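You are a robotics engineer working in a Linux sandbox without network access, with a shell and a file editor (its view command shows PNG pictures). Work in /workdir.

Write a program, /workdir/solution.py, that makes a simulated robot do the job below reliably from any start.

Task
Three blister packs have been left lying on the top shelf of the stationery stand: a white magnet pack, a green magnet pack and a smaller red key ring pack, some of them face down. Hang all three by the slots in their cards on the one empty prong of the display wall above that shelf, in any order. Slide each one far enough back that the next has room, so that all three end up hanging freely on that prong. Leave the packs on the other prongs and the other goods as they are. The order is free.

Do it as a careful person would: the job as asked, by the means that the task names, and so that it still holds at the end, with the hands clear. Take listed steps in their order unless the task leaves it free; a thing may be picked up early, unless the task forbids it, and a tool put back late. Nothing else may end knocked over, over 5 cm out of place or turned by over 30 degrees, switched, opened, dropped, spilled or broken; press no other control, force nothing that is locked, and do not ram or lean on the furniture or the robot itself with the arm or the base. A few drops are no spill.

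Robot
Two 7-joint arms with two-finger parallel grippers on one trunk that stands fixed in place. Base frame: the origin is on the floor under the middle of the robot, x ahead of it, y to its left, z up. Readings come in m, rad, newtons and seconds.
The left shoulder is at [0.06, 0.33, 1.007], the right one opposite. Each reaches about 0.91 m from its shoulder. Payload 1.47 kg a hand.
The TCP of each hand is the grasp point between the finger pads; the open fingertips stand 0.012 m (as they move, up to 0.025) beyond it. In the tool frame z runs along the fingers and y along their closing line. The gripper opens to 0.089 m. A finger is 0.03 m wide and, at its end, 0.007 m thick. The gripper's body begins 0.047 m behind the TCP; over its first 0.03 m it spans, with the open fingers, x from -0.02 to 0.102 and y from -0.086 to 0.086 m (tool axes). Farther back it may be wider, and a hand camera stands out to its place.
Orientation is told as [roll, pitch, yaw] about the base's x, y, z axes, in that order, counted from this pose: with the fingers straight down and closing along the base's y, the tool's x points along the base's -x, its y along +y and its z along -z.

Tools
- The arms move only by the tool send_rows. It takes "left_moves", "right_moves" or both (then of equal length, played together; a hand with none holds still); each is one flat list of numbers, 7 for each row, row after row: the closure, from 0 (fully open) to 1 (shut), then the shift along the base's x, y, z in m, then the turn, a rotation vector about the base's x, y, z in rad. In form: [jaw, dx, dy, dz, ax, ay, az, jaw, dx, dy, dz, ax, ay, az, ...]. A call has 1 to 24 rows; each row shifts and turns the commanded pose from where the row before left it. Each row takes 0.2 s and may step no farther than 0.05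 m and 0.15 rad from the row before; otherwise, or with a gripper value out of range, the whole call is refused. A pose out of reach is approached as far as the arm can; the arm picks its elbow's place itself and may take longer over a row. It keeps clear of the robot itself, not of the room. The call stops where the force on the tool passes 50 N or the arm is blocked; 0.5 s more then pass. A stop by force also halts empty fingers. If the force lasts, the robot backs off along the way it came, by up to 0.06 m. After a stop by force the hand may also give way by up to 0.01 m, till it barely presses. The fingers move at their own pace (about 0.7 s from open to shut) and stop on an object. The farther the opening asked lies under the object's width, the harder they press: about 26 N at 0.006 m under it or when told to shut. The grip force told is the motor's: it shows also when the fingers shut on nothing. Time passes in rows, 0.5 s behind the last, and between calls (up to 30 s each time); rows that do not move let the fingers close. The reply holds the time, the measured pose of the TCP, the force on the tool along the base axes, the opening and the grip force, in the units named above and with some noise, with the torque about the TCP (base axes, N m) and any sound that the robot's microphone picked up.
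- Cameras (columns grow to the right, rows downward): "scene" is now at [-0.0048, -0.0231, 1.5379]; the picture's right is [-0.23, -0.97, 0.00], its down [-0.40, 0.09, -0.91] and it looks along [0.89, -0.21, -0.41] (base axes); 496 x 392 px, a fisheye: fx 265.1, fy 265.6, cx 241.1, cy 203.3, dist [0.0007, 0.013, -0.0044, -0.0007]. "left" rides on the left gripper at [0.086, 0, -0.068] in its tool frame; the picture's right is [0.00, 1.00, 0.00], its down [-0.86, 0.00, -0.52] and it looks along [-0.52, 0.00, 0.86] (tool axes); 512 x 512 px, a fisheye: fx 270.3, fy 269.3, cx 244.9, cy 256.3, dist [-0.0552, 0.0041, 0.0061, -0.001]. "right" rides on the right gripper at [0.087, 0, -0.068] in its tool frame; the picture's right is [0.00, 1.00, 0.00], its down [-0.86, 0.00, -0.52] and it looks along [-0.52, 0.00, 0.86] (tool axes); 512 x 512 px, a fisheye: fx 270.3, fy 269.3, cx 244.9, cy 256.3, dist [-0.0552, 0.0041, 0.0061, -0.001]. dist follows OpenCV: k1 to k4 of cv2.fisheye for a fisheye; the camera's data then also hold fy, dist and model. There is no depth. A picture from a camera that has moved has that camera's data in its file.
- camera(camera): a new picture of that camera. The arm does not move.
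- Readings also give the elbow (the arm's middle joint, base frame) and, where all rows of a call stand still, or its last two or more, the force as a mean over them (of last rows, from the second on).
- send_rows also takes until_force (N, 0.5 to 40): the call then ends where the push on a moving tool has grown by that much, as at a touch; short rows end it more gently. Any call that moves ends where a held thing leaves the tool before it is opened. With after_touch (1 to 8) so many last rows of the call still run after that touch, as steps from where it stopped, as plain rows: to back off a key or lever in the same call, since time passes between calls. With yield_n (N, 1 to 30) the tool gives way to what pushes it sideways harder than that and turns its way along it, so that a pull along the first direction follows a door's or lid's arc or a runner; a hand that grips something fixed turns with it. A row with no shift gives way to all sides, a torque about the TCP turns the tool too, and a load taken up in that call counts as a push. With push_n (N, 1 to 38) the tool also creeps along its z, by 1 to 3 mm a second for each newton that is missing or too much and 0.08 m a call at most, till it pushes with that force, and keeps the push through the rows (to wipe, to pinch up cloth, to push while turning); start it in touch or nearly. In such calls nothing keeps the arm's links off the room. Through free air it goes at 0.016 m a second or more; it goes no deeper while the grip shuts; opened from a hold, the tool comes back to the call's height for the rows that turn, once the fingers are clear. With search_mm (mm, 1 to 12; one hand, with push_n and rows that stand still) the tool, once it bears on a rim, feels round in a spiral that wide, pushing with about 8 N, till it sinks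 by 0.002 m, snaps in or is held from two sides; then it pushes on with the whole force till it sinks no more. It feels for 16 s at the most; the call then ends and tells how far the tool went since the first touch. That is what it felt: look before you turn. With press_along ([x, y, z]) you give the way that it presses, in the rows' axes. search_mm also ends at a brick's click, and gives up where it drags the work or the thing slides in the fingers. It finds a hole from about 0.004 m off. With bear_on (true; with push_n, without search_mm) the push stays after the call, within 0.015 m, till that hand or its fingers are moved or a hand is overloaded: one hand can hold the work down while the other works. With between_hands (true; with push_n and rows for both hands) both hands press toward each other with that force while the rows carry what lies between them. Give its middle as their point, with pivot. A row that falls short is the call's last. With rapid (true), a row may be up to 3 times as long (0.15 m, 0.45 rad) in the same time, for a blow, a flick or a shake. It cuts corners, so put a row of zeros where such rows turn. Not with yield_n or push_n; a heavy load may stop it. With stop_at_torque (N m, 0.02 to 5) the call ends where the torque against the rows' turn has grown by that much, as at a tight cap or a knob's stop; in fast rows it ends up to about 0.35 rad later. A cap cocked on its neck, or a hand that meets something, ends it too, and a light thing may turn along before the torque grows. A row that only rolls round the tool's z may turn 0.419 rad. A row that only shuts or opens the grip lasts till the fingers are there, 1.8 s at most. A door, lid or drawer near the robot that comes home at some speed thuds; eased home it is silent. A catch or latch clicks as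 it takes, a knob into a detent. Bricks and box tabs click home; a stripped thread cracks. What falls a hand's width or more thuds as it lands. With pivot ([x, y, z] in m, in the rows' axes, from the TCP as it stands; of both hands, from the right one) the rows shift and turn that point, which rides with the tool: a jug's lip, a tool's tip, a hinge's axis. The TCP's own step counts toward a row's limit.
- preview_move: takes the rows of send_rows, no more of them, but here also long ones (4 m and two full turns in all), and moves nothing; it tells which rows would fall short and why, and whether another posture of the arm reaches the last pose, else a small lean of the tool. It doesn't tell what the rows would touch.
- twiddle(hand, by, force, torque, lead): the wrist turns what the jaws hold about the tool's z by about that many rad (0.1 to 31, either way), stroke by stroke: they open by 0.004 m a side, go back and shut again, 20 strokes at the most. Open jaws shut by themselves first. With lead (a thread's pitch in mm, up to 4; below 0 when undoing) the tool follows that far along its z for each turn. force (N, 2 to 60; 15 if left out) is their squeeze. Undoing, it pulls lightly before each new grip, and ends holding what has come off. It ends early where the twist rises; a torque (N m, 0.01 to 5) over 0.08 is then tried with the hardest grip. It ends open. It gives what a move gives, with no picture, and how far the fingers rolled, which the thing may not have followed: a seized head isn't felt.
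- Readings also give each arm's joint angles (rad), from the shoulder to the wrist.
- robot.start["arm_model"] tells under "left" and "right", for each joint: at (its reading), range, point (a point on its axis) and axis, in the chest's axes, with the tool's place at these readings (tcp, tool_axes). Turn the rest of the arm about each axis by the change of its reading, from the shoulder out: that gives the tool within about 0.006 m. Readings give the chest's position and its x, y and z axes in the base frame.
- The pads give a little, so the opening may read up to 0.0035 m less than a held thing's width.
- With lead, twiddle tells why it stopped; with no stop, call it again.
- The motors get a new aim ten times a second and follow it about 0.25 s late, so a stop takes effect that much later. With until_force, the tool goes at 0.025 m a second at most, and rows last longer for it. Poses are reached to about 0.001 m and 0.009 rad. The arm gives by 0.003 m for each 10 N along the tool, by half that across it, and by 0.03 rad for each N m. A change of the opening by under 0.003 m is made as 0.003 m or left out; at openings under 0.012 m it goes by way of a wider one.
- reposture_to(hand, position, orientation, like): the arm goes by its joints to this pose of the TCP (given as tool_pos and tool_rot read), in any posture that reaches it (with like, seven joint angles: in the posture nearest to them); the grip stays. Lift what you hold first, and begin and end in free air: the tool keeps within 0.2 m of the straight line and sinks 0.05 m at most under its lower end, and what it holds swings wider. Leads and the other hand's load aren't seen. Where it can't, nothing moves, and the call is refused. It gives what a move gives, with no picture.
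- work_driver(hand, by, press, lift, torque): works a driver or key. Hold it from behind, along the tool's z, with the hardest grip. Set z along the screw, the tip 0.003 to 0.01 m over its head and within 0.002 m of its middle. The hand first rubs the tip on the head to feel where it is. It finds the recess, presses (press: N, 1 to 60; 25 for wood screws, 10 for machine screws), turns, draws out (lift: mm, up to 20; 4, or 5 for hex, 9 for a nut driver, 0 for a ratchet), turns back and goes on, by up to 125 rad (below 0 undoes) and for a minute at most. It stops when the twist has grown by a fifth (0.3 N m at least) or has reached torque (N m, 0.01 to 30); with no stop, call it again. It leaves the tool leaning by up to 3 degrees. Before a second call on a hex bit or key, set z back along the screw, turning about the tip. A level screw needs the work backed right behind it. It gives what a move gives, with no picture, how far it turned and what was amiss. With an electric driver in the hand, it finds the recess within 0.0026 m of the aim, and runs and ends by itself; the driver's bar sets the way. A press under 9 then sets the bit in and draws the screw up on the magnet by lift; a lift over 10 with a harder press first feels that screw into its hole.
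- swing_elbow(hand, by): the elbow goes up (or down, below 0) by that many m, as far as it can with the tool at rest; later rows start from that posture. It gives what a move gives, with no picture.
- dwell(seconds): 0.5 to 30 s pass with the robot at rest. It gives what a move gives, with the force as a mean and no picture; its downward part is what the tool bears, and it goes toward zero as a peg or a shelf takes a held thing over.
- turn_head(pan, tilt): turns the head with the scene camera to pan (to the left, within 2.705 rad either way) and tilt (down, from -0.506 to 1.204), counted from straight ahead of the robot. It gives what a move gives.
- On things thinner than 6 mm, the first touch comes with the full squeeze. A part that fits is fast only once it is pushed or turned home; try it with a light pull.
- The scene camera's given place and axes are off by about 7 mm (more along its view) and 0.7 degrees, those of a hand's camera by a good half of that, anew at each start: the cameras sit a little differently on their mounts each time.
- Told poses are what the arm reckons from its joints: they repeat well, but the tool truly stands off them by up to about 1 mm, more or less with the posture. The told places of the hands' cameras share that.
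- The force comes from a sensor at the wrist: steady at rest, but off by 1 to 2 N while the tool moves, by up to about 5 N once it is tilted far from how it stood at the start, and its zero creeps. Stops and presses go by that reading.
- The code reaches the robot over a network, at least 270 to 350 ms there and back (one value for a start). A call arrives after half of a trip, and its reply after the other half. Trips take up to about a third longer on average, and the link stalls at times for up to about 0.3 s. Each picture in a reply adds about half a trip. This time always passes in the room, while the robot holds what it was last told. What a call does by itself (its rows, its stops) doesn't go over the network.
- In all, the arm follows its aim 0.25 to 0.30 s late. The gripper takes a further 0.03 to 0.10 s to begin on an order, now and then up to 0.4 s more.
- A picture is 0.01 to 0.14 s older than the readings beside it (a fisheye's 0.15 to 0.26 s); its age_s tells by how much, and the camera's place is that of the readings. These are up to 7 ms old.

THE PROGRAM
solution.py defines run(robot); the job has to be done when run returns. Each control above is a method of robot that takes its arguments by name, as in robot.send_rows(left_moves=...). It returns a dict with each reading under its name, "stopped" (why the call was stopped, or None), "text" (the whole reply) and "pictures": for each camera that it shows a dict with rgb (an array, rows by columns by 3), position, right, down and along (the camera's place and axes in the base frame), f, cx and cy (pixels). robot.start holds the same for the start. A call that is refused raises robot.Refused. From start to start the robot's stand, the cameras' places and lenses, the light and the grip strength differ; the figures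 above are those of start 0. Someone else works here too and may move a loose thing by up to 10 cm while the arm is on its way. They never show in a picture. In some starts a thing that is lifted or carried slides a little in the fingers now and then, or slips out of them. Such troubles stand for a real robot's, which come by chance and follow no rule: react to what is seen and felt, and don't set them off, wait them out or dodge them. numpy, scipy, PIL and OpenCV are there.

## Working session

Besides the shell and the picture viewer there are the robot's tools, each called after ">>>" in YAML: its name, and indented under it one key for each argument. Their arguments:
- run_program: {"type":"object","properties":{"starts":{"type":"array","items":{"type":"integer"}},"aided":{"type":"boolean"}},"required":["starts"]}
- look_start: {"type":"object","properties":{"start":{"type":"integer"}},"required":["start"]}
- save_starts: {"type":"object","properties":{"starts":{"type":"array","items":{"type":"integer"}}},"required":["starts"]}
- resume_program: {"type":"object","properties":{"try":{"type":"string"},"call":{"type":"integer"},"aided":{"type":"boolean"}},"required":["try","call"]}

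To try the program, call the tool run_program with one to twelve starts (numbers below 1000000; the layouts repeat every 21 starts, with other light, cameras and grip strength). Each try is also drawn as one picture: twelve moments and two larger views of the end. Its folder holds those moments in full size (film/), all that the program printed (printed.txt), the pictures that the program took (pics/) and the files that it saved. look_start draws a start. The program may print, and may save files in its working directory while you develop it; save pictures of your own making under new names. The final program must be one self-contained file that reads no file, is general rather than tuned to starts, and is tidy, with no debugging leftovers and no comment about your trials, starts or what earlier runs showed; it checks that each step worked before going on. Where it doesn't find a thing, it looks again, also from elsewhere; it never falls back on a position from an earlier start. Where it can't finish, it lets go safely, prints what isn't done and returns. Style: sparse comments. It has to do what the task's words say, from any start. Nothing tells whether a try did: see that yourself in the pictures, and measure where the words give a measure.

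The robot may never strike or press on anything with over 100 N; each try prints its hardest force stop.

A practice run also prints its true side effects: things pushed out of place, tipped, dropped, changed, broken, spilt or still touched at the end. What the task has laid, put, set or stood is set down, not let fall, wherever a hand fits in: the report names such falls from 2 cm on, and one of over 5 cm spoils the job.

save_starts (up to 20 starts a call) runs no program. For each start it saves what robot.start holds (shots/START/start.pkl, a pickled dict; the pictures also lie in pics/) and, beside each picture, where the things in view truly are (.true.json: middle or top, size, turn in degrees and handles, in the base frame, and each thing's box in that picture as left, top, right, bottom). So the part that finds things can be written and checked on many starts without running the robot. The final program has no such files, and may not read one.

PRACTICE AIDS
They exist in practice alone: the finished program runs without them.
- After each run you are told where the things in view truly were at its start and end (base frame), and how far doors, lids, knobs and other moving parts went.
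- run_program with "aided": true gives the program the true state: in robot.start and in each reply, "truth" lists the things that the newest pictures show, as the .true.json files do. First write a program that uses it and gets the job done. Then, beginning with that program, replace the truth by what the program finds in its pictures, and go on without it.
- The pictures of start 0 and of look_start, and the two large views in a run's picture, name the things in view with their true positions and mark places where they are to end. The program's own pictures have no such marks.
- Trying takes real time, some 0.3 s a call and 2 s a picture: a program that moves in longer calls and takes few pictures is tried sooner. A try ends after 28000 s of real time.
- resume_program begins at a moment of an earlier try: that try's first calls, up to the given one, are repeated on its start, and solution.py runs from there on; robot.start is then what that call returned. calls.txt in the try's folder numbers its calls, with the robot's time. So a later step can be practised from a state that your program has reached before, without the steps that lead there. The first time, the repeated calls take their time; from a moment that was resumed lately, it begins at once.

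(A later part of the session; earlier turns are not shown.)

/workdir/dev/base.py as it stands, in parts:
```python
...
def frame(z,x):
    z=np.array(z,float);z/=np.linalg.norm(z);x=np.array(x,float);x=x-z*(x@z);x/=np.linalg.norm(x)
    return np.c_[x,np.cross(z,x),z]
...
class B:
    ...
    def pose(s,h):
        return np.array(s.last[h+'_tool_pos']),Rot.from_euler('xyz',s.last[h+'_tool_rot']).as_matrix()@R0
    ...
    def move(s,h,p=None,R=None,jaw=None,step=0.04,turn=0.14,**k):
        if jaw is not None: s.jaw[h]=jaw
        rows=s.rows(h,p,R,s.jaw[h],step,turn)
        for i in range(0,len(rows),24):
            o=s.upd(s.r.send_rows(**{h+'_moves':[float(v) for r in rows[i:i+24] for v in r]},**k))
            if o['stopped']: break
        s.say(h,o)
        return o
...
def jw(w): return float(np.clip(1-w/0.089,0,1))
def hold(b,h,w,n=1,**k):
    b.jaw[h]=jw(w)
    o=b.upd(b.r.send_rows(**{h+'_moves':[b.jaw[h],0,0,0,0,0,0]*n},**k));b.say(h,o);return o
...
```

>>> run_program:
  starts: [0]

```text
start 0: the program ran to its end; ended at 62 s after 48 calls; force stops 0; side effects: tag pack is still touched; picture: runs/007_start0/film.png
truly, at the start (base frame, m): magnet pack middle [0.56, 0.23, 0.785], turned 180.0 degrees; empty shop hook top [0.67, 0.0, 1.24], turned -90.0 degrees; magnet pack middle [0.53, -0.108, 0.785], turned 180.0 degrees; key ring pack middle [0.53, -0.268, 0.785], turned 180.0 degrees; twine pack middle [0.649, 0.162, 1.402], turned -90.0 degrees; padlock pack middle [0.649, 0.0, 1.402], turned -90.0 degrees; eraser pack middle [0.649, -0.163, 1.402], turned -90.0 degrees; binder clip pack middle [0.649, 0.162, 1.162], turned -90.0 degrees; padlock pack middle [0.679, 0.0, 1.402], turned -90.0 degrees; key tag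 pack middle [0.649, -0.163, 1.162], turned -90.0 degrees; binder clip pack middle [0.679, 0.162, 1.162], turned -90.0 degrees; twine pack middle [0.648, -0.325, 1.402], turned -90.0 degrees; eraser pack middle [0.649, 0.325, 1.402], turned -90.0 degrees; binder clip pack middle [0.648, -0.325, 1.162], turned -90.0 degrees; key tag pack middle [0.649, 0.325, 1.162], turned -90.0 degrees
truly, at the end (base frame, m): magnet pack middle [0.56, 0.231, 0.785], turned -179.0 degrees; empty shop hook top [0.67, 0.0, 1.24], turned -90.0 degrees; magnet pack middle [0.529, -0.108, 0.785], turned 180.0 degrees; key ring pack middle [0.529, -0.269, 0.8], turned -180.0 degrees; sticky notes middle [0.474, -0.396, 0.805], turned -87.0 degrees; sticky notes middle [0.474, -0.396, 0.795], turned -87.0 degrees; sticky notes middle [0.474, -0.396, 0.785], turned -87.0 degrees; sticky notes middle [0.473, 0.268, 0.805], turned -87.0 degrees; sticky notes middle [0.473, 0.268, 0.795], turned -87.0 degrees; sticky notes middle [0.473, 0.268, 0.785], turned -87.0 degrees; envelope box middle [0.497, -0.231, 0.61], turned -89.0 degrees; key tag pack middle [0.649, 0.325, 1.162], turned -90.0 degrees; binder clip pack middle [0.649, 0.162, 1.162], turned -90.0 degrees; sticky notes middle [0.475, 0.363, 0.795], turned -93.0 degrees; sticky notes middle [0.475, 0.363, 0.785], turned -93.0 degrees; binder clip pack middle [0.679, 0.162, 1.162], turned -90.0 degrees
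05, -1.564] F [-0.6, -0.2, 0.1] T [0.03, -0.1, 0.01] w 0.066 0.2
right 30.2 stop 8 (right hand): the force on the tool changed by as muc [0.5299, -0.1265, 0.808] [0.0, 0.002, -1.571] F [-0.2, -0.1, 0.3] T [0.04, 0.0, 0.01] w 0.066 0.2
right 31.3 stop  [0.5299, -0.1265, 0.8078] [0.002, 0.002, -1.571] F [-0.3, -1.0, 4.6] T [-0.02, 0.06, 0.01] w 0.0665 0.8
right 32.5 stop  [0.5303, -0.1259, 0.8087] [0.002, -0.005, -1.571] F [-0.6, -0.5, 5.1] T [0.02, -0.03, 0.0] w 0.0624 0.7
right 34.8 stop  [0.5311, -0.1258, 0.8096] [0.001, 0.002, -1.572] F [0.1, -0.4, 7.1] T [-0.01, 0.05, 0.03] w 0.0592 3.2
right 36.5 stop  [0.5309, -0.1259, 0.8098] [0.001, 0.004, -1.572] F [0.8, -0.2, 6.1] T [0.04, 0.12, 0.04] w 0.0588 13.1
right 38.1 stop  [0.531, -0.1257, 0.8099] [0.001, 0.0, -1.572] F [0.2, 0.5, 6.6] T [-0.17, 0.11, 0.02] w 0.058 24.1
right 40.4 stop  [0.5284, -0.126, 0.8254] [0.0, -0.005, -1.572] F [-0.2, -0.2, -0.4] T [0.03, -0.04, 0.0] w 0.058 23.2
right 42.9 stop 4 (right hand): the held thing left the tool; the comma [0.5304, -0.125, 0.8134] [-0.002, -0.002, -1.569] F [-0.2, -0.4, 0.6] T [0.03, -0.05, -0.01] w 0.0524 0.5
right 44.1 stop  [0.5303, -0.125, 0.8133] [-0.002, -0.002, -1.569] F [-0.4, -0.2, 0.1] T [0.03, -0.05, 0.0] w 0.0703 0.1
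right 45.4 stop  [0.5293, -0.1263, 0.8595] [0.002, 0.0, -1.569] F [-0.2, -0.3, 0.2] T [0.04, -0.02, 0.0] w 0.0703 0.0
red
right 47.0 stop  [0.5308, -0.2789, 0.8497] [0.002, 0.004, -1.568] F [-0.1, -0.1, -0.3] T [0.03, -0.02, 0.0] w 0.0504 0.0
right 48.1 stop  [0.5298, -0.2799, 0.8208] [-0.005, 0.0, -1.576] F [-0.2, -0.5, 0.2] T [0.08, -0.03, 0.0] w 0.0504 0.0
right 50.7 stop 7 (right hand): the force on the tool changed by as muc [0.5298, -0.2796, 0.8111] [-0.005, 0.0, -1.578] F [-0.2, -0.2, 0.3] T [0.05, -0.04, 0.0] w 0.0504 0.4
right 51.8 stop  [0.5301, -0.2796, 0.8109] [0.004, -0.002, -1.569] F [0.0, -0.2, 3.3] T [0.01, 0.09, 0.0] w 0.0508 0.5
right 53.5 stop  [0.5306, -0.2796, 0.8115] [0.004, -0.002, -1.569] F [-0.1, 0.0, 4.0] T [0.01, -0.03, 0.0] w 0.0456 0.1
right 55.8 stop  [0.5308, -0.2794, 0.8122] [0.002, 0.0, -1.569] F [-0.1, -0.6, 5.7] T [-0.04, 0.09, 0.06] w 0.0424 5.5
right 57.6 stop  [0.5309, -0.2794, 0.8122] [0.002, 0.0, -1.569] F [-0.3, -0.5, 6.7] T [-0.13, 0.16, 0.02] w 0.0424 13.6
right 59.3 stop  [0.5311, -0.2793, 0.8123] [0.004, 0.0, -1.569] F [0.8, -0.1, 4.7] T [-0.08, 0.06, 0.04] w 0.042 24.8
right 61.5 stop  [0.5288, -0.2801, 0.8267] [0.004, 0.0, -1.569] F [0.1, -0.3, -0.4] T [0.04, 0.02, 0.0] w 0.042 24.4
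```

```bash
cd /workdir/runs/007_start0; tail -n +5 printed.txt | cut -c1-170 | sed 's/ T \[[^]]*\]//'
```

```text
white
left 10.8 stop 8 (left hand): the force on the tool changed by as much [0.5602, 0.2485, 0.8029] [0.0, -0.004, 0.0] F [-0.1, -0.1, 0.5] w 0.074 0.0
left 12.6 stop  [0.5614, 0.2481, 0.8065] [0.0, -0.007, 0.0] F [1.0, 0.5, 4.3] w 0.0607 25.5
left 14.0 stop  [0.5612, 0.2478, 0.8065] [0.0, -0.007, -0.002] F [-2.4, -0.1, 7.4] w 0.0607 24.6
left 16.4 stop  [0.5586, 0.2478, 0.8265] [0.002, 0.0, -0.002] F [-0.3, -0.1, -0.3] w 0.0607 25.0
left 18.6 stop  [0.5604, 0.248, 0.807] [0.002, 0.002, 0.007] F [-0.1, -0.1, -0.4] w 0.0607 25.3
left 19.9 stop  [0.5604, 0.2481, 0.807] [0.002, 0.002, 0.007] F [-0.2, -0.1, -0.1] w 0.0736 0.1
left 22.1 stop  [0.4994, 0.2497, 1.0] [-0.005, 0.002, -0.002] F [0.0, 0.1, -0.1] w 0.0736 0.0
green
right 25.3 stop  [0.5003, -0.1097, 1.0004] [0.003, -0.002, -1.576] F [0.0, 0.2, 0.0] w 0.0888 0.0
right 27.2 stop  [0.5294, -0.1256, 0.8202] [0.0, 0.005, -1.564] F [-0.6, -0.2, 0.1] w 0.066 0.2
right 30.2 stop 8 (right hand): the force on the tool changed by as muc [0.5299, -0.1265, 0.808] [0.0, 0.002, -1.571] F [-0.2, -0.1, 0.3] w 0.066 0.2
right 31.3 stop  [0.5299, -0.1265, 0.8078] [0.002, 0.002, -1.571] F [-0.3, -1.0, 4.6] w 0.0665 0.8
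right 32.5 stop  [0.5303, -0.1259, 0.8087] [0.002, -0.005, -1.571] F [-0.6, -0.5, 5.1] w 0.0624 0.7
right 34.8 stop  [0.5311, -0.1258, 0.8096] [0.001, 0.002, -1.572] F [0.1, -0.4, 7.1] w 0.0592 3.2
right 36.5 stop  [0.5309, -0.1259, 0.8098] [0.001, 0.004, -1.572] F [0.8, -0.2, 6.1] w 0.0588 13.1
right 38.1 stop  [0.531, -0.1257, 0.8099] [0.001, 0.0, -1.572] F [0.2, 0.5, 6.6] w 0.058 24.1
right 40.4 stop  [0.5284, -0.126, 0.8254] [0.0, -0.005, -1.572] F [-0.2, -0.2, -0.4] w 0.058 23.2
right 42.9 stop 4 (right hand): the held thing left the tool; the comma [0.5304, -0.125, 0.8134] [-0.002, -0.002, -1.569] F [-0.2, -0.4, 0.6] w 0.0
right 44.1 stop  [0.5303, -0.125, 0.8133] [-0.002, -0.002, -1.569] F [-0.4, -0.2, 0.1] w 0.0703 0.1
right 45.4 stop  [0.5293, -0.1263, 0.8595] [0.002, 0.0, -1.569] F [-0.2, -0.3, 0.2] w 0.0703 0.0
red
right 47.0 stop  [0.5308, -0.2789, 0.8497] [0.002, 0.004, -1.568] F [-0.1, -0.1, -0.3] w 0.0504 0.0
right 48.1 stop  [0.5298, -0.2799, 0.8208] [-0.005, 0.0, -1.576] F [-0.2, -0.5, 0.2] w 0.0504 0.0
right 50.7 stop 7 (right hand): the force on the tool changed by as muc [0.5298, -0.2796, 0.8111] [-0.005, 0.0, -1.578] F [-0.2, -0.2, 0.3] w 0.0504 
right 51.8 stop  [0.5301, -0.2796, 0.8109] [0.004, -0.002, -1.569] F [0.0, -0.2, 3.3] w 0.0508 0.5
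right 53.5 stop  [0.5306, -0.2796, 0.8115] [0.004, -0.002, -1.569] F [-0.1, 0.0, 4.0] w 0.0456 0.1
right 55.8 stop  [0.5308, -0.2794, 0.8122] [0.002, 0.0, -1.569] F [-0.1, -0.6, 5.7] w 0.0424 5.5
right 57.6 stop  [0.5309, -0.2794, 0.8122] [0.002, 0.0, -1.569] F [-0.3, -0.5, 6.7] w 0.0424 13.6
right 59.3 stop  [0.5311, -0.2793, 0.8123] [0.004, 0.0, -1.569] F [0.8, -0.1, 4.7] w 0.042 24.8
right 61.5 stop  [0.5288, -0.2801, 0.8267] [0.004, 0.0, -1.569] F [0.1, -0.3, -0.4] w 0.042 24.4
```

```bash
cd /workdir/dev; cat > e5.py <<'E'
def things(o):
    t=o['truth']
    return t['things'] if isinstance(t,dict) else t
def near(o,p,name):
    c=[t for t in things(o) if t['name']==name and 'centre' in t]
    return min(c,key=lambda t:np.linalg.norm(np.array(t['centre'])-p)) if c else None
def run(robot):
    b=B(robot);b.say=lambda h,o:None
    T=[t for t in things(robot.start) if t.get('tilt')==90]
    white=max([t for t in T if t['name']=='magnet pack'],key=lambda t:t['centre'][1]);red=[t for t in T if t['name']=='key ring pack'][0]
    b.move('right',[0.3,-0.35,1.15]);b.move('left',[0.3,0.35,1.15])
    for h,t,off,w,z,xd in (('left',white,0.0177,0.0607,0.7855,[-1,0,0]),('right',red,-0.0115,0.042,0.7885,[0,1,0])):
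        c=np.array(t['centre']);R=frame([0,0,-1],xd)
        b.move(h,c+[-0.03,off,0.2],R,jaw=jw(w+0.01))
        b.move(h,c+[0,off,0.08],R)
        o=robot.camera(camera=h);t2=near(o,c,t['name']);print(h,t['centre'],'->',t2['centre'],t2['yaw'])
        c=np.array(t2['centre']);a=np.radians((t2['yaw']+360)%360-180);Rz=Rot.from_euler('z',a).as_matrix();R=Rz@R
        g=c+Rz@[0,off,0]
        b.move(h,g+[0,0,0.08],R);b.move(h,g+[0,0,0.035],R)
        b.move(h,g+[0,0,0.01],R,step=0.003,until_force=2)
        b.move(h,b.pose(h)[0]-[0,0,0.001],R)
        for d in (0.003,-0.003,-0.008): hold(b,h,w+d)
        def log(tag,o):
            p,Rt=b.pose(h);pic=robot.camera(camera=h);t3=near(pic,p,t['name'])
            print(' ',tag,o['time'],(o['stopped'] or '')[:60],o[h+'_width'],o[h+'_grasp_force'],np.round((np.array(t3['centre'])-p)@Rt*1000).tolist() if t3 else None,t3 and (t3['centre'],t3['yaw'],t3['tilt']),[l for l in o['text'].split('\n') if 'sound' in l or 'heard' in l])
        log('shut',b.last)
        p=b.pose(h)[0]
        log('lift',b.move(h,p+[0,0,0.03],R,step=0.01))
        log('lift',b.move(h,p+[0,0,0.10],R,step=0.02))
        log('lift',b.move(h,p+[0,0,0.25],R))
        up=Rot.from_rotvec([0,-0.9,0]).as_matrix()@R
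        log('turn',b.move(h,p+[0,0,0.3],up))
        for k in range(4):
            log('carry',b.move(h,p+[0,0.1*(k%2)*(1 if h=='right' else -1),0.3-0.1*(k%2)],up,step=0.01))
        log('back',b.move(h,p+[0,0,0.1],R))
        log('down',b.move(h,p+[0,0,0.004],R,step=0.02))
        hold(b,h,w+0.012);b.move(h,p+[0,0,0.2],R);b.move(h,[0.3,0.35*(1 if h=='left' else -1),1.15])
E
cat base.py e5.py > ../solution.py
```

```text
(no output)
```

>>> run_program:
  starts: [1,2,3,4,5,6,7,8,9,10]
  aided: true

```text
start 1: the program ran to its end; ended at 111 s after 70 calls; force stops 0; side effects: none; picture: runs/008_start1/film.png
truly, at the start (base frame, m): magnet pack middle [0.56, 0.28, 0.785], turned 180.0 degrees; empty shop hook top [0.67, 0.05, 1.24], turned -90.0 degrees; magnet pack middle [0.53, -0.058, 0.785], turned 180.0 degrees; key ring pack middle [0.53, -0.218, 0.785], turned 180.0 degrees; eraser pack middle [0.649, -0.113, 1.402], turned -90.0 degrees; padlock pack middle [0.649, 0.05, 1.402], turned -90.0 degrees; key tag pack middle [0.649, -0.113, 1.162], turned -90.0 degrees; twine pack middle [0.648, -0.275, 1.402], turned -90.0 degrees; binder clip pack middle [0.649, 0.212, 1.162], turned -90.0 degrees; binder clip pack middle [0.648, -0.275, 1.162], turned -90.0 degrees; binder clip pack middle [0.679, 0.212, 1.162], turned -90.0 degrees; binder clip pack middle [0.678, -0.275, 1.162], turned -90.0 degrees; eraser pack middle [0.649, 0.375, 1.402], turned -90.0 degrees
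truly, at the end (base frame, m): magnet pack middle [0.56, 0.28, 0.785], turned -180.0 degrees; empty shop hook top [0.67, 0.05, 1.24], turned -90.0 degrees; magnet pack middle [0.53, -0.058, 0.785], turned 180.0 degrees; key ring pack middle [0.532, -0.219, 0.785], turned 180.0 degrees; key tag pack middle [0.649, 0.375, 1.162], turned -90.0 degrees; binder clip pack middle [0.648, -0.275, 1.162], turned -90.0 degrees; magnet pack middle [0.648, -0.438, 1.162], turned -90.0 degrees; binder clip pack middle [0.649, 0.212, 1.162], turned -90.0 degrees; sticky notes middle [0.474, -0.346, 0.805], turned -87.0 degrees; binder clip pack middle [0.678, -0.275, 1.162], turned -90.0 degrees; sticky notes middle [0.473, 0.317, 0.805], turned -87.0 degrees; sticky notes middle [0.474, -0.346, 0.795], turned -87.0 degrees; magnet pack middle [0.649, 0.537, 1.162], turned -90.0 degrees; sticky notes middle [0.473, 0.317, 0.795], turned -86.0 degrees; sticky notes middle [0.475, 0.413, 0.795], turned -93.0 degrees; binder clip pack middle [0.679, 0.212, 1.162], turned -90.0 degrees
left [0.56, 0.28, 0.785] -> [0.56, 0.28, 0.785] 180.0
  shut 20.7  0.0609 25.5 [-0.0, -17.0, 20.0] ([0.561, 0.281, 0.786], 180.0, 90) []
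  lift 23.0  0.0609 25.1 [-0.0, -17.0, 21.0] ([0.56, 0.281, 0.812], 180.0, 90) []
  lift 25.3  0.0609 25.0 [-1.0, -17.0, 21.0] ([0.561, 0.281, 0.885], 180.0, 90) []
  lift 27.6  0.0609 24.9 [-1.0, -17.0, 20.0] ([0.561, 0.281, 1.036], -180.0, 90) []
  turn 31.9  0.0609 24.5 [0.0, -16.0, 21.0] ([0.577, 0.281, 1.093], -180.0, 90) []
  carry 33.5  0.0609 24.9 [0.0, -16.0, 21.0] ([0.577, 0.281, 1.093], -180.0, 90) []
  carry 38.0  0.0609 24.9 [-0.0, -16.0, 21.0] ([0.577, 0.183, 0.993], 180.0, 90) []
  carry 42.4  0.0609 24.9 [-0.0, -17.0, 21.0] ([0.578, 0.281, 1.094], 180.0, 90) []
  carry 47.0  0.0609 24.6 [-0.0, -17.0, 20.0] ([0.577, 0.181, 0.993], -180.0, 90) []
  back 50.0  0.0609 24.5 [0.0, -17.0, 20.0] ([0.56, 0.281, 0.886], -180.0, 90) []
  down 52.5  0.0609 24.2 [0.0, -17.0, 21.0] ([0.56, 0.28, 0.789], -180.0, 90) []
right [0.53, -0.218, 0.785] -> [0.53, -0.218, 0.785] 180.0
  shut 73.8  0.0422 25.6 [12.0, 1.0, 27.0] ([0.532, -0.218, 0.786], 180.0, 90) []
  lift 76.1  0.0422 25.9 [12.0, 1.0, 27.0] ([0.53, -0.218, 0.813], -180.0, 90) []
  lift 78.3  0.0422 25.4 [12.0, 1.0, 26.0] ([0.532, -0.218, 0.886], 180.0, 90) []
  lift 80.7  0.0422 26.1 [12.0, 1.0, 27.0] ([0.532, -0.218, 1.036], 180.0, 90) []
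  turn 83.6  0.0422 25.5 [11.0, 0.0, 27.0] ([0.552, -0.218, 1.096], -180.0, 90) []
  carry 85.3  0.0422 25.7 [11.0, -0.0, 27.0] ([0.552, -0.218, 1.096], 180.0, 90) []
  carry 89.8  0.0422 25.9 [11.0, 0.0, 27.0] ([0.553, -0.12, 0.995], 180.0, 90) []
  carry 94.4  0.0422 25.6 [11.0, 0.0, 27.0] ([0.553, -0.218, 1.095], 180.0, 90) []
  carry 98.8  0.0422 25.4 [12.0, 0.0, 27.0] ([0.553, -0.119, 0.997], 180.0, 90) []
  back 101.7  0.0422 25.0 [11.0, 0.0, 28.0] ([0.531, -0.219, 0.885], 180.0, 90) []
  down 104.2  0.0422 25.4 [11.0, 0.0, 28.0] ([0.532, -0.219, 0.789], 180.0, 90) []

start 2: the program ran to its end; ended at 108 s after 70 calls; force stops 0; side effects: none; picture: runs/008_start2/film.png
truly, at the start (base frame, m): magnet pack middle [0.61, 0.23, 0.785], turned 180.0 degrees; empty shop hook top [0.72, 0.0, 1.24], turned -90.0 degrees; magnet pack middle [0.58, -0.108, 0.785], turned 180.0 degrees; key ring pack middle [0.58, -0.268, 0.785], turned 180.0 degrees; padlock pack middle [0.699, 0.0, 1.402], turned -90.0 degrees; eraser pack middle [0.699, -0.163, 1.402], turned -90.0 degrees; binder clip pack middle [0.699, 0.162, 1.162], turned -90.0 degrees; key tag pack middle [0.699, -0.163, 1.162], turned -90.0 degrees
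truly, at the end (base frame, m): magnet pack middle [0.611, 0.23, 0.785], turned 180.0 degrees; empty shop hook top [0.72, 0.0, 1.24], turned -90.0 degrees; magnet pack middle [0.58, -0.108, 0.785], turned 180.0 degrees; key ring pack middle [0.58, -0.268, 0.785], turned -180.0 degrees; key tag pack middle [0.699, 0.325, 1.162], turned -90.0 degrees; binder clip pack middle [0.698, -0.325, 1.162], turned -90.0 degrees; sticky notes middle [0.524, -0.396, 0.805], turned -87.0 degrees; sticky notes middle [0.523, 0.267, 0.805], turned -87.0 degrees; sticky notes middle [0.525, 0.363, 0.795], turned -93.0 degrees; sticky notes middle [0.524, -0.396, 0.795], turned -87.0 degrees; magnet pack middle [0.699, 0.487, 1.162], turned -90.0 degrees; magnet pack middle [0.698, -0.488, 1.162], turned -90.0 degrees; sticky notes middle [0.523, 0.267, 0.795], turned -86.0 degrees; sticky notes middle [0.525, 0.363, 0.785], turned -93.0 degrees; sticky notes middle [0.524, -0.396, 0.785], turned -87.0 degrees; binder clip pack middle [0.728, -0.325, 1.162], turned -90.0 degrees
left [0.61, 0.23, 0.785] -> [0.61, 0.23, 0.785] 180.0
  shut 20.1  0.0605 25.5 [-1.0, -17.0, 21.0] ([0.611, 0.23, 0.786], -180.0, 90) []
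  lift 22.3  0.0605 25.1 [-0.0, -17.0, 22.0] ([0.61, 0.231, 0.812], 180.0, 90) []
  lift 24.5  0.0605 25.3 [-0.0, -17.0, 21.0] ([0.61, 0.23, 0.885], 180.0, 90) []
  lift 26.6  0.0605 25.3 [-0.0, -17.0, 20.0] ([0.611, 0.23, 1.035], 180.0, 90) []
  turn 29.3  0.0605 25.5 [-0.0, -17.0, 22.0] ([0.627, 0.231, 1.095], -180.0, 90) []
  carry 30.9  0.0605 24.9 [-0.0, -17.0, 21.0] ([0.627, 0.23, 1.094], -180.0, 90) []
  carry 35.3  0.0605 25.0 [-0.0, -16.0, 22.0] ([0.627, 0.129, 0.993], 180.0, 90) []
  carry 39.7  0.0605 24.6 [-0.0, -17.0, 22.0] ([0.627, 0.231, 1.093], -180.0, 90) []
  carry 44.1  0.0605 24.6 [-0.0, -16.0, 21.0] ([0.627, 0.131, 0.994], -180.0, 90) []
  back 47.2  0.0605 25.0 [-1.0, -17.0, 21.0] ([0.611, 0.23, 0.886], 180.0, 90) []
  down 49.6  0.0605 25.5 [0.0, -17.0, 21.0] ([0.61, 0.23, 0.789], 180.0, 90) []
right [0.58, -0.268, 0.785] -> [0.58, -0.268, 0.785] 180.0
  shut 71.6  0.0417 25.6 [12.0, -0.0, 27.0] ([0.58, -0.268, 0.786], -180.0, 90) []
  lift 73.8  0.0417 25.6 [12.0, -0.0, 27.0] ([0.58, -0.268, 0.813], 180.0, 90) []
  lift 75.9  0.0417 25.8 [12.0, 0.0, 27.0] ([0.581, -0.268, 0.886], 180.0, 90) []
  lift 78.0  0.0417 25.5 [12.0, 0.0, 27.0] ([0.58, -0.268, 1.036], 180.0, 90) []
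  turn 81.1  0.0417 25.3 [12.0, -1.0, 27.0] ([0.602, -0.268, 1.095], 180.0, 90) []
  carry 82.7  0.0417 25.1 [12.0, 0.0, 27.0] ([0.602, -0.268, 1.096], -180.0, 90) []
  carry 87.2  0.0417 25.2 [12.0, 0.0, 27.0] ([0.602, -0.168, 0.996], 180.0, 90) []
  carry 91.8  0.0417 25.0 [12.0, -1.0, 27.0] ([0.601, -0.268, 1.096], 180.0, 90) []
  carry 96.1  0.0417 25.5 [11.0, -1.0, 27.0] ([0.603, -0.168, 0.995], 180.0, 90) []
  back 98.9  0.0417 25.1 [11.0, -1.0, 28.0] ([0.58, -0.269, 0.885], -180.0, 90) []
  down 101.4  0.0417 25.9 [12.0, -1.0, 27.0] ([0.58, -0.268, 0.789], -180.0, 90) []

start 3: the program ran to its end; ended at 109 s after 70 calls; force stops 0; side effects: returned pack was dropped, not set down; tag pack was dropped, not set down; picture: runs/008_start3/film.png
truly, at the start (base frame, m): magnet pack middle [0.56, 0.231, 0.785], turned -180.0 degrees; empty shop hook top [0.67, 0.0, 1.24], turned -90.0 degrees; magnet pack middle [0.53, -0.108, 0.785], turned -180.0 degrees; key ring pack middle [0.53, -0.268, 0.785], turned -180.0 degrees; twine pack middle [0.649, 0.162, 1.402], turned -90.0 degrees; padlock pack middle [0.649, 0.0, 1.402], turned -90.0 degrees; eraser pack middle [0.649, -0.162, 1.402], turned -90.0 degrees; binder clip pack middle [0.649, 0.162, 1.162], turned -90.0 degrees; key tag pack middle [0.649, -0.162, 1.162], turned -90.0 degrees; binder clip pack middle [0.679, 0.162, 1.162], turned -90.0 degrees; twine pack middle [0.649, -0.325, 1.402], turned -90.0 degrees; eraser pack middle [0.649, 0.325, 1.402], turned -90.0 degrees; binder clip pack middle [0.649, -0.325, 1.162], turned -90.0 degrees; key tag pack middle [0.649, 0.325, 1.162], turned -90.0 degrees
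truly, at the end (base frame, m): magnet pack middle [0.565, 0.259, 0.785], turned 179.0 degrees; empty shop hook top [0.67, 0.0, 1.24], turned -90.0 degrees; magnet pack middle [0.53, -0.111, 0.785], turned 180.0 degrees; key ring pack middle [0.557, -0.197, 0.794], turned -2.0 degrees; key tag pack middle [0.649, 0.325, 1.162], turned -90.0 degrees; binder clip pack middle [0.649, -0.325, 1.162], turned -90.0 degrees; magnet pack middle [0.649, 0.488, 1.162], turned -90.0 degrees; magnet pack middle [0.649, -0.488, 1.162], turned -90.0 degrees; binder clip pack middle [0.679, -0.325, 1.162], turned -90.0 degrees; sticky notes middle [0.474, -0.396, 0.805], turned -87.0 degrees; sticky notes middle [0.473, 0.268, 0.805], turned -87.0 degrees; sticky notes middle [0.475, 0.363, 0.795], turned -93.0 degrees; binder clip pack middle [0.649, 0.162, 1.162], turned -90.0 degrees; key tag pack middle [0.649, -0.162, 1.162], turned -90.0 degrees; sticky notes middle [0.474, -0.396, 0.795], turned -87.0 degrees; sticky notes middle [0.473, 0.268, 0.795], turned -86.0 degrees
left [0.56, 0.231, 0.785] -> [0.56, 0.231, 0.785] -180.0
  shut 18.9  0.0608 25.7 [-1.0, -17.0, 20.0] ([0.562, 0.231, 0.786], -180.0, 90) []
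  lift 21.0  0.0603 24.9 [-1.0, -17.0, 21.0] ([0.56, 0.232, 0.812], -180.0, 90) []
  lift 23.2  0.0603 25.2 [-1.0, -17.0, 21.0] ([0.562, 0.231, 0.885], -180.0, 90) []
  lift 25.7 stopped in row 4 (left hand): the held thing left the tool;  0.0536 0.1 [-3.0, 10.0, 271.0] ([0.564, 0.259, 0.785], 179.0, 90) ['heard: thud']
  turn 28.5  0.0536 0.0 [-99.0, 240.0, 35.0] ([0.649, 0.488, 1.162], -90.0, 0) []
  carry 30.0  0.0536 0.0 [-99.0, 239.0, 34.0] ([0.649, 0.488, 1.162], -90.0, 0) []
  carry 34.4  0.0536 0.0 [172.0, 111.0, 139.0] ([0.564, 0.259, 0.785], 179.0, 90) []
  carry 38.7  0.0536 0.0 [-98.0, 239.0, 33.0] ([0.649, 0.488, 1.162], -90.0, 0) []
  carry 43.1  0.0536 0.1 [173.0, 111.0, 138.0] ([0.564, 0.259, 0.785], 179.0, 90) []
  back 45.9  0.0536 0.2 [-3.0, 10.0, 121.0] ([0.564, 0.259, 0.785], 179.0, 90) []
  down 48.2  0.054 1.7 [-3.0, 10.0, 27.0] ([0.565, 0.259, 0.785], 179.0, 90) []
right [0.53, -0.268, 0.785] -> [0.53, -0.268, 0.785] -180.0
  shut 71.8  0.042 25.2 [11.0, -0.0, 26.0] ([0.531, -0.268, 0.786], 180.0, 90) []
  lift 74.0  0.042 25.0 [12.0, 1.0, 28.0] ([0.53, -0.268, 0.813], 180.0, 90) []
  lift 76.2  0.042 24.9 [11.0, -0.0, 27.0] ([0.531, -0.269, 0.884], -180.0, 90) []
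  lift 78.5  0.042 25.6 [11.0, 0.0, 26.0] ([0.531, -0.268, 1.036], -180.0, 90) []
  turn 81.2  0.042 24.6 [11.0, -0.0, 27.0] ([0.552, -0.268, 1.096], 180.0, 90) []
  carry 82.9  0.042 25.5 [11.0, -0.0, 27.0] ([0.552, -0.268, 1.095], 180.0, 90) []
  carry 87.3 stopped in row 15 (right hand): the held thing left the tool 0.0328 0.3 [-14.0, -157.0, 157.0] ([0.557, -0.197, 0.794], -2.0, 79) ['heard: thud']
  carry 91.5  0.0349 0.0 [83.0, -234.0, 218.0] ([0.557, -0.197, 0.794], -2.0, 79) []
  carry 95.8  0.0349 0.1 [-19.0, -154.0, 156.0] ([0.557, -0.197, 0.794], -2.0, 79) []
  back 98.6  0.0349 0.1 [82.0, 26.0, 119.0] ([0.557, -0.197, 0.794], -2.0, 79) []
  down 101.0  0.0349 0.1 [82.0, 26.0, 22.0] ([0.557, -0.197, 0.794], -2.0, 79) []

start 4: the program ran to its end; ended at 118 s after 72 calls; force stops 0; side effects: none; picture: runs/008_start4/film.png
truly, at the start (base frame, m): magnet pack middle [0.56, 0.28, 0.785], turned 180.0 degrees; empty shop hook top [0.67, 0.05, 1.24], turned -90.0 degrees; magnet pack middle [0.53, -0.058, 0.785], turned 180.0 degrees; key ring pack middle [0.53, -0.218, 0.785], turned 180.0 degrees; eraser pack middle [0.649, -0.113, 1.402], turned -90.0 degrees; padlock pack middle [0.649, 0.05, 1.402], turned -90.0 degrees; twine pack middle [0.649, 0.212, 1.402], turned -90.0 degrees; key tag pack middle [0.649, -0.113, 1.162], turned -90.0 degrees; twine pack middle [0.648, -0.275, 1.402], turned -90.0 degrees; binder clip pack middle [0.649, 0.212, 1.162], turned -90.0 degrees; padlock pack middle [0.679, 0.05, 1.402], turned -90.0 degrees; binder clip pack middle [0.648, -0.275, 1.162], turned -90.0 degrees; binder clip pack middle [0.679, 0.212, 1.162], turned -90.0 degrees; eraser pack middle [0.649, 0.375, 1.402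], turned -90.0 degrees; binder clip pack middle [0.678, -0.275, 1.162], turned -90.0 degrees
truly, at the end (base frame, m): magnet pack middle [0.558, 0.28, 0.788], turned 180.0 degrees; empty shop hook top [0.67, 0.05, 1.24], turned -90.0 degrees; magnet pack middle [0.53, -0.058, 0.785], turned 180.0 degrees; key ring pack middle [0.533, -0.218, 0.785], turned -179.0 degrees; key tag pack middle [0.649, 0.375, 1.162], turned -90.0 degrees; binder clip pack middle [0.648, -0.275, 1.162], turned -90.0 degrees; magnet pack middle [0.648, -0.438, 1.162], turned -90.0 degrees; binder clip pack middle [0.649, 0.212, 1.162], turned -90.0 degrees; sticky notes middle [0.474, -0.346, 0.805], turned -87.0 degrees; binder clip pack middle [0.678, -0.275, 1.162], turned -90.0 degrees; sticky notes middle [0.473, 0.317, 0.805], turned -88.0 degrees; sticky notes middle [0.474, -0.346, 0.795], turned -87.0 degrees; sticky notes middle [0.473, 0.318, 0.795], turned -87.0 degrees; magnet pack middle [0.649, 0.537, 1.162], turned -90.0 degrees; sticky notes middle [0.475, 0.413, 0.795], turned -93.0 degrees; binder clip pack middle [0.679, 0.212, 1.162], turned -90.0 degrees
left [0.56, 0.28, 0.785] -> [0.56, 0.28, 0.785] 180.0
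  shut 31.0  0.0604 25.1 [0.0, -17.0, 20.0] ([0.562, 0.281, 0.786], 180.0, 90) []
  lift 33.1  0.0604 24.7 [0.0, -17.0, 21.0] ([0.56, 0.282, 0.812], 180.0, 90) []
  lift 35.2  0.0604 24.6 [1.0, -17.0, 20.0] ([0.562, 0.28, 0.886], -180.0, 90) []
  lift 37.3  0.0604 24.8 [0.0, -17.0, 21.0] ([0.562, 0.281, 1.035], 180.0, 90) []
  turn 40.1  0.0604 24.1 [0.0, -17.0, 21.0] ([0.578, 0.281, 1.094], -180.0, 90) []
  carry 41.6  0.0604 24.8 [0.0, -17.0, 21.0] ([0.578, 0.281, 1.093], 180.0, 90) []
  carry 45.9  0.0604 24.1 [1.0, -17.0, 21.0] ([0.579, 0.18, 0.992], -180.0, 90) []
  carry 50.3  0.0604 25.0 [0.0, -17.0, 21.0] ([0.579, 0.281, 1.093], 180.0, 90) []
  carry 54.7  0.0604 23.3 [5.0, -18.0, 25.0] ([0.579, 0.18, 0.988], 180.0, 90) []
  back 58.1  0.0604 23.3 [5.0, -16.0, 25.0] ([0.557, 0.281, 0.881], -180.0, 90) []
  down 60.4  0.0604 23.9 [5.0, -17.0, 26.0] ([0.558, 0.28, 0.788], 180.0, 90) []
right [0.53, -0.218, 0.785] -> [0.53, -0.218, 0.785] 180.0
  shut 82.7  0.0408 23.9 [11.0, 0.0, 28.0] ([0.531, -0.218, 0.785], 180.0, 90) []
  lift 84.8  0.0408 23.0 [11.0, 0.0, 28.0] ([0.53, -0.219, 0.812], 180.0, 90) []
  lift 87.0 stopped in row 4 (right hand): the held thing left the tool; 0.034 0.1 [10.0, 1.0, 128.0] ([0.532, -0.218, 0.785], -179.0, 90) []
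  lift 89.2  0.034 0.2 [12.0, 1.0, 277.0] ([0.532, -0.218, 0.785], -179.0, 90) []
  turn 91.9  0.034 0.1 [11.0, -255.0, 206.0] ([0.532, -0.218, 0.785], -179.0, 90) []
  carry 93.5  0.034 0.1 [10.0, -258.0, 203.0] ([0.532, -0.218, 0.785], -179.0, 90) []
  carry 97.8  0.034 0.1 [-89.0, -178.0, 143.0] ([0.532, -0.218, 0.785], -179.0, 90) []
  carry 102.0  0.034 0.1 [12.0, -254.0, 205.0] ([0.532, -0.218, 0.785], -179.0, 90) []
  carry 106.3  0.034 0.0 [-91.0, -177.0, 143.0] ([0.532, -0.218, 0.785], -179.0, 90) []
  back 109.1  0.034 0.1 [9.0, 1.0, 128.0] ([0.532, -0.218, 0.785], -179.0, 90) []
  down 111.5  0.034 0.0 [11.0, 2.0, 31.0] ([0.533, -0.218, 0.785], -179.0, 90) []

start 5: the program ran to its end; ended at 112 s after 70 calls; force stops 0; side effects: none; picture: runs/008_start5/film.png
truly, at the start (base frame, m): magnet pack middle [0.61, 0.23, 0.785], turned 180.0 degrees; empty shop hook top [0.72, 0.0, 1.24], turned -90.0 degrees; magnet pack middle [0.58, -0.108, 0.785], turned 180.0 degrees; key ring pack middle [0.58, -0.268, 0.785], turned 180.0 degrees; twine pack middle [0.699, 0.162, 1.402], turned -90.0 degrees; eraser pack middle [0.699, -0.163, 1.402], turned -90.0 degrees; padlock pack middle [0.699, 0.0, 1.402], turned -90.0 degrees; binder clip pack middle [0.699, 0.162, 1.162], turned -90.0 degrees; key tag pack middle [0.699, -0.163, 1.162], turned -90.0 degrees
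truly, at the end (base frame, m): magnet pack middle [0.611, 0.229, 0.785], turned 180.0 degrees; empty shop hook top [0.72, 0.0, 1.24], turned -90.0 degrees; magnet pack middle [0.58, -0.108, 0.785], turned 180.0 degrees; key ring pack middle [0.608, -0.318, 0.785], turned 175.0 degrees; key tag pack middle [0.699, 0.325, 1.162], turned -90.0 degrees; binder clip pack middle [0.698, -0.325, 1.162], turned -90.0 degrees; sticky notes middle [0.524, -0.396, 0.805], turned -87.0 degrees; sticky notes middle [0.523, 0.267, 0.805], turned -86.0 degrees; sticky notes middle [0.525, 0.363, 0.795], turned -93.0 degrees; magnet pack middle [0.699, 0.487, 1.162], turned -90.0 degrees; sticky notes middle [0.524, -0.396, 0.795], turned -87.0 degrees; magnet pack middle [0.698, -0.488, 1.162], turned -90.0 degrees; sticky notes middle [0.524, 0.267, 0.795], turned -86.0 degrees; sticky notes middle [0.525, 0.363, 0.785], turned -93.0 degrees; binder clip pack middle [0.728, -0.325, 1.162], turned -90.0 degrees; sticky notes middle [0.524, -0.396, 0.785], turned -87.0 degrees
left [0.61, 0.23, 0.785] -> [0.61, 0.23, 0.785] 180.0
  shut 20.9  0.0604 20.9 [0.0, -17.0, 20.0] ([0.611, 0.23, 0.786], -180.0, 90) []
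  lift 23.1  0.0604 20.9 [-0.0, -17.0, 21.0] ([0.61, 0.23, 0.812], 180.0, 90) []
  lift 25.3  0.0604 21.2 [0.0, -17.0, 22.0] ([0.611, 0.23, 0.885], 180.0, 90) []
  lift 27.6  0.0604 20.3 [-0.0, -17.0, 21.0] ([0.611, 0.23, 1.035], 180.0, 90) []
  turn 30.5  0.0604 20.5 [1.0, -17.0, 22.0] ([0.628, 0.23, 1.093], -179.0, 90) []
  carry 32.2  0.0604 21.2 [1.0, -17.0, 22.0] ([0.628, 0.23, 1.092], -180.0, 90) []
  carry 36.6  0.0604 21.4 [-0.0, -16.0, 21.0] ([0.629, 0.13, 0.994], -180.0, 90) []
  carry 41.1  0.0604 20.6 [1.0, -17.0, 21.0] ([0.626, 0.23, 1.092], -180.0, 90) []
  carry 45.5  0.0604 20.9 [1.0, -16.0, 21.0] ([0.628, 0.131, 0.994], -179.0, 90) []
  back 48.4  0.0604 20.6 [1.0, -18.0, 22.0] ([0.611, 0.231, 0.884], -180.0, 90) []
  down 50.9  0.0604 21.0 [0.0, -17.0, 21.0] ([0.611, 0.229, 0.789], -180.0, 90) []
right [0.58, -0.268, 0.785] -> [0.58, -0.268, 0.785] 180.0
  shut 74.6  0.034 0.9 [-39.0, 29.0, 25.0] ([0.611, -0.318, 0.787], 175.0, 97) []
  lift 76.8  0.0336 0.1 [-39.0, 28.0, 54.0] ([0.608, -0.318, 0.785], 175.0, 90) []
  lift 79.1  0.0336 0.2 [-38.0, 27.0, 126.0] ([0.608, -0.318, 0.785], 175.0, 90) []
  lift 81.4  0.0336 0.0 [-40.0, 25.0, 277.0] ([0.608, -0.318, 0.785], 175.0, 90) []
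  turn 84.2  0.0336 0.0 [-39.0, -240.0, 222.0] ([0.608, -0.318, 0.785], 175.0, 90) []
  carry 85.8  0.0336 0.1 [-38.0, -239.0, 223.0] ([0.608, -0.318, 0.785], 175.0, 90) []
  carry 90.3  0.0336 0.0 [-139.0, -161.0, 161.0] ([0.608, -0.318, 0.785], 175.0, 90) []
  carry 94.7  0.0336 0.0 [-39.0, -240.0, 223.0] ([0.608, -0.318, 0.785], 175.0, 90) []
  carry 99.4  0.0336 0.0 [-139.0, -161.0, 160.0] ([0.608, -0.318, 0.785], 175.0, 90) []
  back 102.2  0.0336 0.0 [-40.0, 25.0, 127.0] ([0.608, -0.318, 0.785], 175.0, 90) []
  down 104.6  0.0336 0.1 [-38.0, 27.0, 29.0] ([0.608, -0.318, 0.785], 175.0, 90) []

start 6: the program ran to its end; ended at 107 s after 70 calls; force stops 0; side effects: none; picture: runs/008_start6/film.png
truly, at the start (base frame, m): magnet pack middle [0.56, 0.28, 0.785], turned 180.0 degrees; empty shop hook top [0.67, 0.05, 1.24], turned -90.0 degrees; magnet pack middle [0.53, -0.058, 0.785], turned 180.0 degrees; key ring pack middle [0.53, -0.218, 0.785], turned 180.0 degrees; eraser pack middle [0.649, -0.113, 1.402], turned -90.0 degrees; padlock pack middle [0.649, 0.05, 1.402], turned -90.0 degrees; key tag pack middle [0.649, -0.113, 1.162], turned -90.0 degrees; binder clip pack middle [0.649, 0.212, 1.162], turned -90.0 degrees; twine pack middle [0.648, -0.275, 1.402], turned -90.0 degrees; binder clip pack middle [0.648, -0.275, 1.162], turned -90.0 degrees; binder clip pack middle [0.679, 0.212, 1.162], turned -90.0 degrees; binder clip pack middle [0.678, -0.275, 1.162], turned -90.0 degrees; eraser pack middle [0.649, 0.375, 1.402], turned -90.0 degrees
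truly, at the end (base frame, m): magnet pack middle [0.561, 0.281, 0.785], turned -180.0 degrees; empty shop hook top [0.67, 0.05, 1.24], turned -90.0 degrees; magnet pack middle [0.53, -0.058, 0.785], turned 180.0 degrees; key ring pack middle [0.531, -0.219, 0.785], turned -180.0 degrees; key tag pack middle [0.649, 0.375, 1.162], turned -90.0 degrees; binder clip pack middle [0.648, -0.275, 1.162], turned -90.0 degrees; magnet pack middle [0.648, -0.438, 1.162], turned -90.0 degrees; binder clip pack middle [0.649, 0.212, 1.162], turned -90.0 degrees; sticky notes middle [0.474, -0.346, 0.805], turned -87.0 degrees; binder clip pack middle [0.678, -0.275, 1.162], turned -90.0 degrees; sticky notes middle [0.474, 0.317, 0.805], turned -87.0 degrees; sticky notes middle [0.474, -0.346, 0.795], turned -87.0 degrees; sticky notes middle [0.474, 0.317, 0.795], turned -86.0 degrees; magnet pack middle [0.649, 0.537, 1.162], turned -90.0 degrees; sticky notes middle [0.475, 0.413, 0.795], turned -93.0 degrees; binder clip pack middle [0.679, 0.212, 1.162], turned -90.0 degrees
left [0.56, 0.28, 0.785] -> [0.56, 0.28, 0.785] 180.0
  shut 21.1  0.0605 24.3 [0.0, -17.0, 21.0] ([0.561, 0.28, 0.785], -180.0, 90) []
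  lift 23.2  0.0605 24.1 [1.0, -17.0, 21.0] ([0.559, 0.28, 0.812], -180.0, 90) []
  lift 25.4  0.0605 23.6 [1.0, -17.0, 21.0] ([0.561, 0.28, 0.885], 180.0, 90) []
  lift 27.6  0.0605 23.7 [0.0, -17.0, 21.0] ([0.56, 0.28, 1.035], -180.0, 90) []
  turn 30.5  0.0605 24.5 [1.0, -17.0, 21.0] ([0.578, 0.28, 1.093], -180.0, 90) []
  carry 32.3  0.0605 23.9 [0.0, -17.0, 21.0] ([0.577, 0.28, 1.092], -180.0, 90) []
  carry 36.7  0.0605 24.3 [1.0, -17.0, 21.0] ([0.577, 0.18, 0.993], 180.0, 90) []
  carry 41.0  0.0605 24.0 [1.0, -17.0, 21.0] ([0.576, 0.28, 1.093], 180.0, 90) []
  carry 45.4  0.0605 24.3 [1.0, -17.0, 21.0] ([0.578, 0.18, 0.992], -180.0, 90) []
  back 48.1  0.0605 23.7 [0.0, -16.0, 21.0] ([0.561, 0.28, 0.885], -180.0, 90) []
  down 50.5  0.0605 24.1 [0.0, -17.0, 22.0] ([0.561, 0.28, 0.789], -180.0, 90) []
right [0.53, -0.218, 0.785] -> [0.53, -0.218, 0.785] 180.0
  shut 71.1  0.0416 24.1 [12.0, 0.0, 27.0] ([0.531, -0.218, 0.785], 180.0, 90) []
  lift 73.3  0.0416 24.3 [11.0, 0.0, 26.0] ([0.53, -0.218, 0.813], 180.0, 90) []
  lift 75.5  0.0416 24.6 [12.0, -0.0, 27.0] ([0.53, -0.218, 0.885], 180.0, 90) []
  lift 77.6  0.0416 24.7 [12.0, 0.0, 26.0] ([0.531, -0.218, 1.036], 180.0, 90) []
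  turn 80.4  0.0416 24.0 [11.0, 1.0, 26.0] ([0.551, -0.218, 1.096], -180.0, 90) []
  carry 82.0  0.0416 24.3 [12.0, 1.0, 26.0] ([0.552, -0.219, 1.096], 180.0, 90) []
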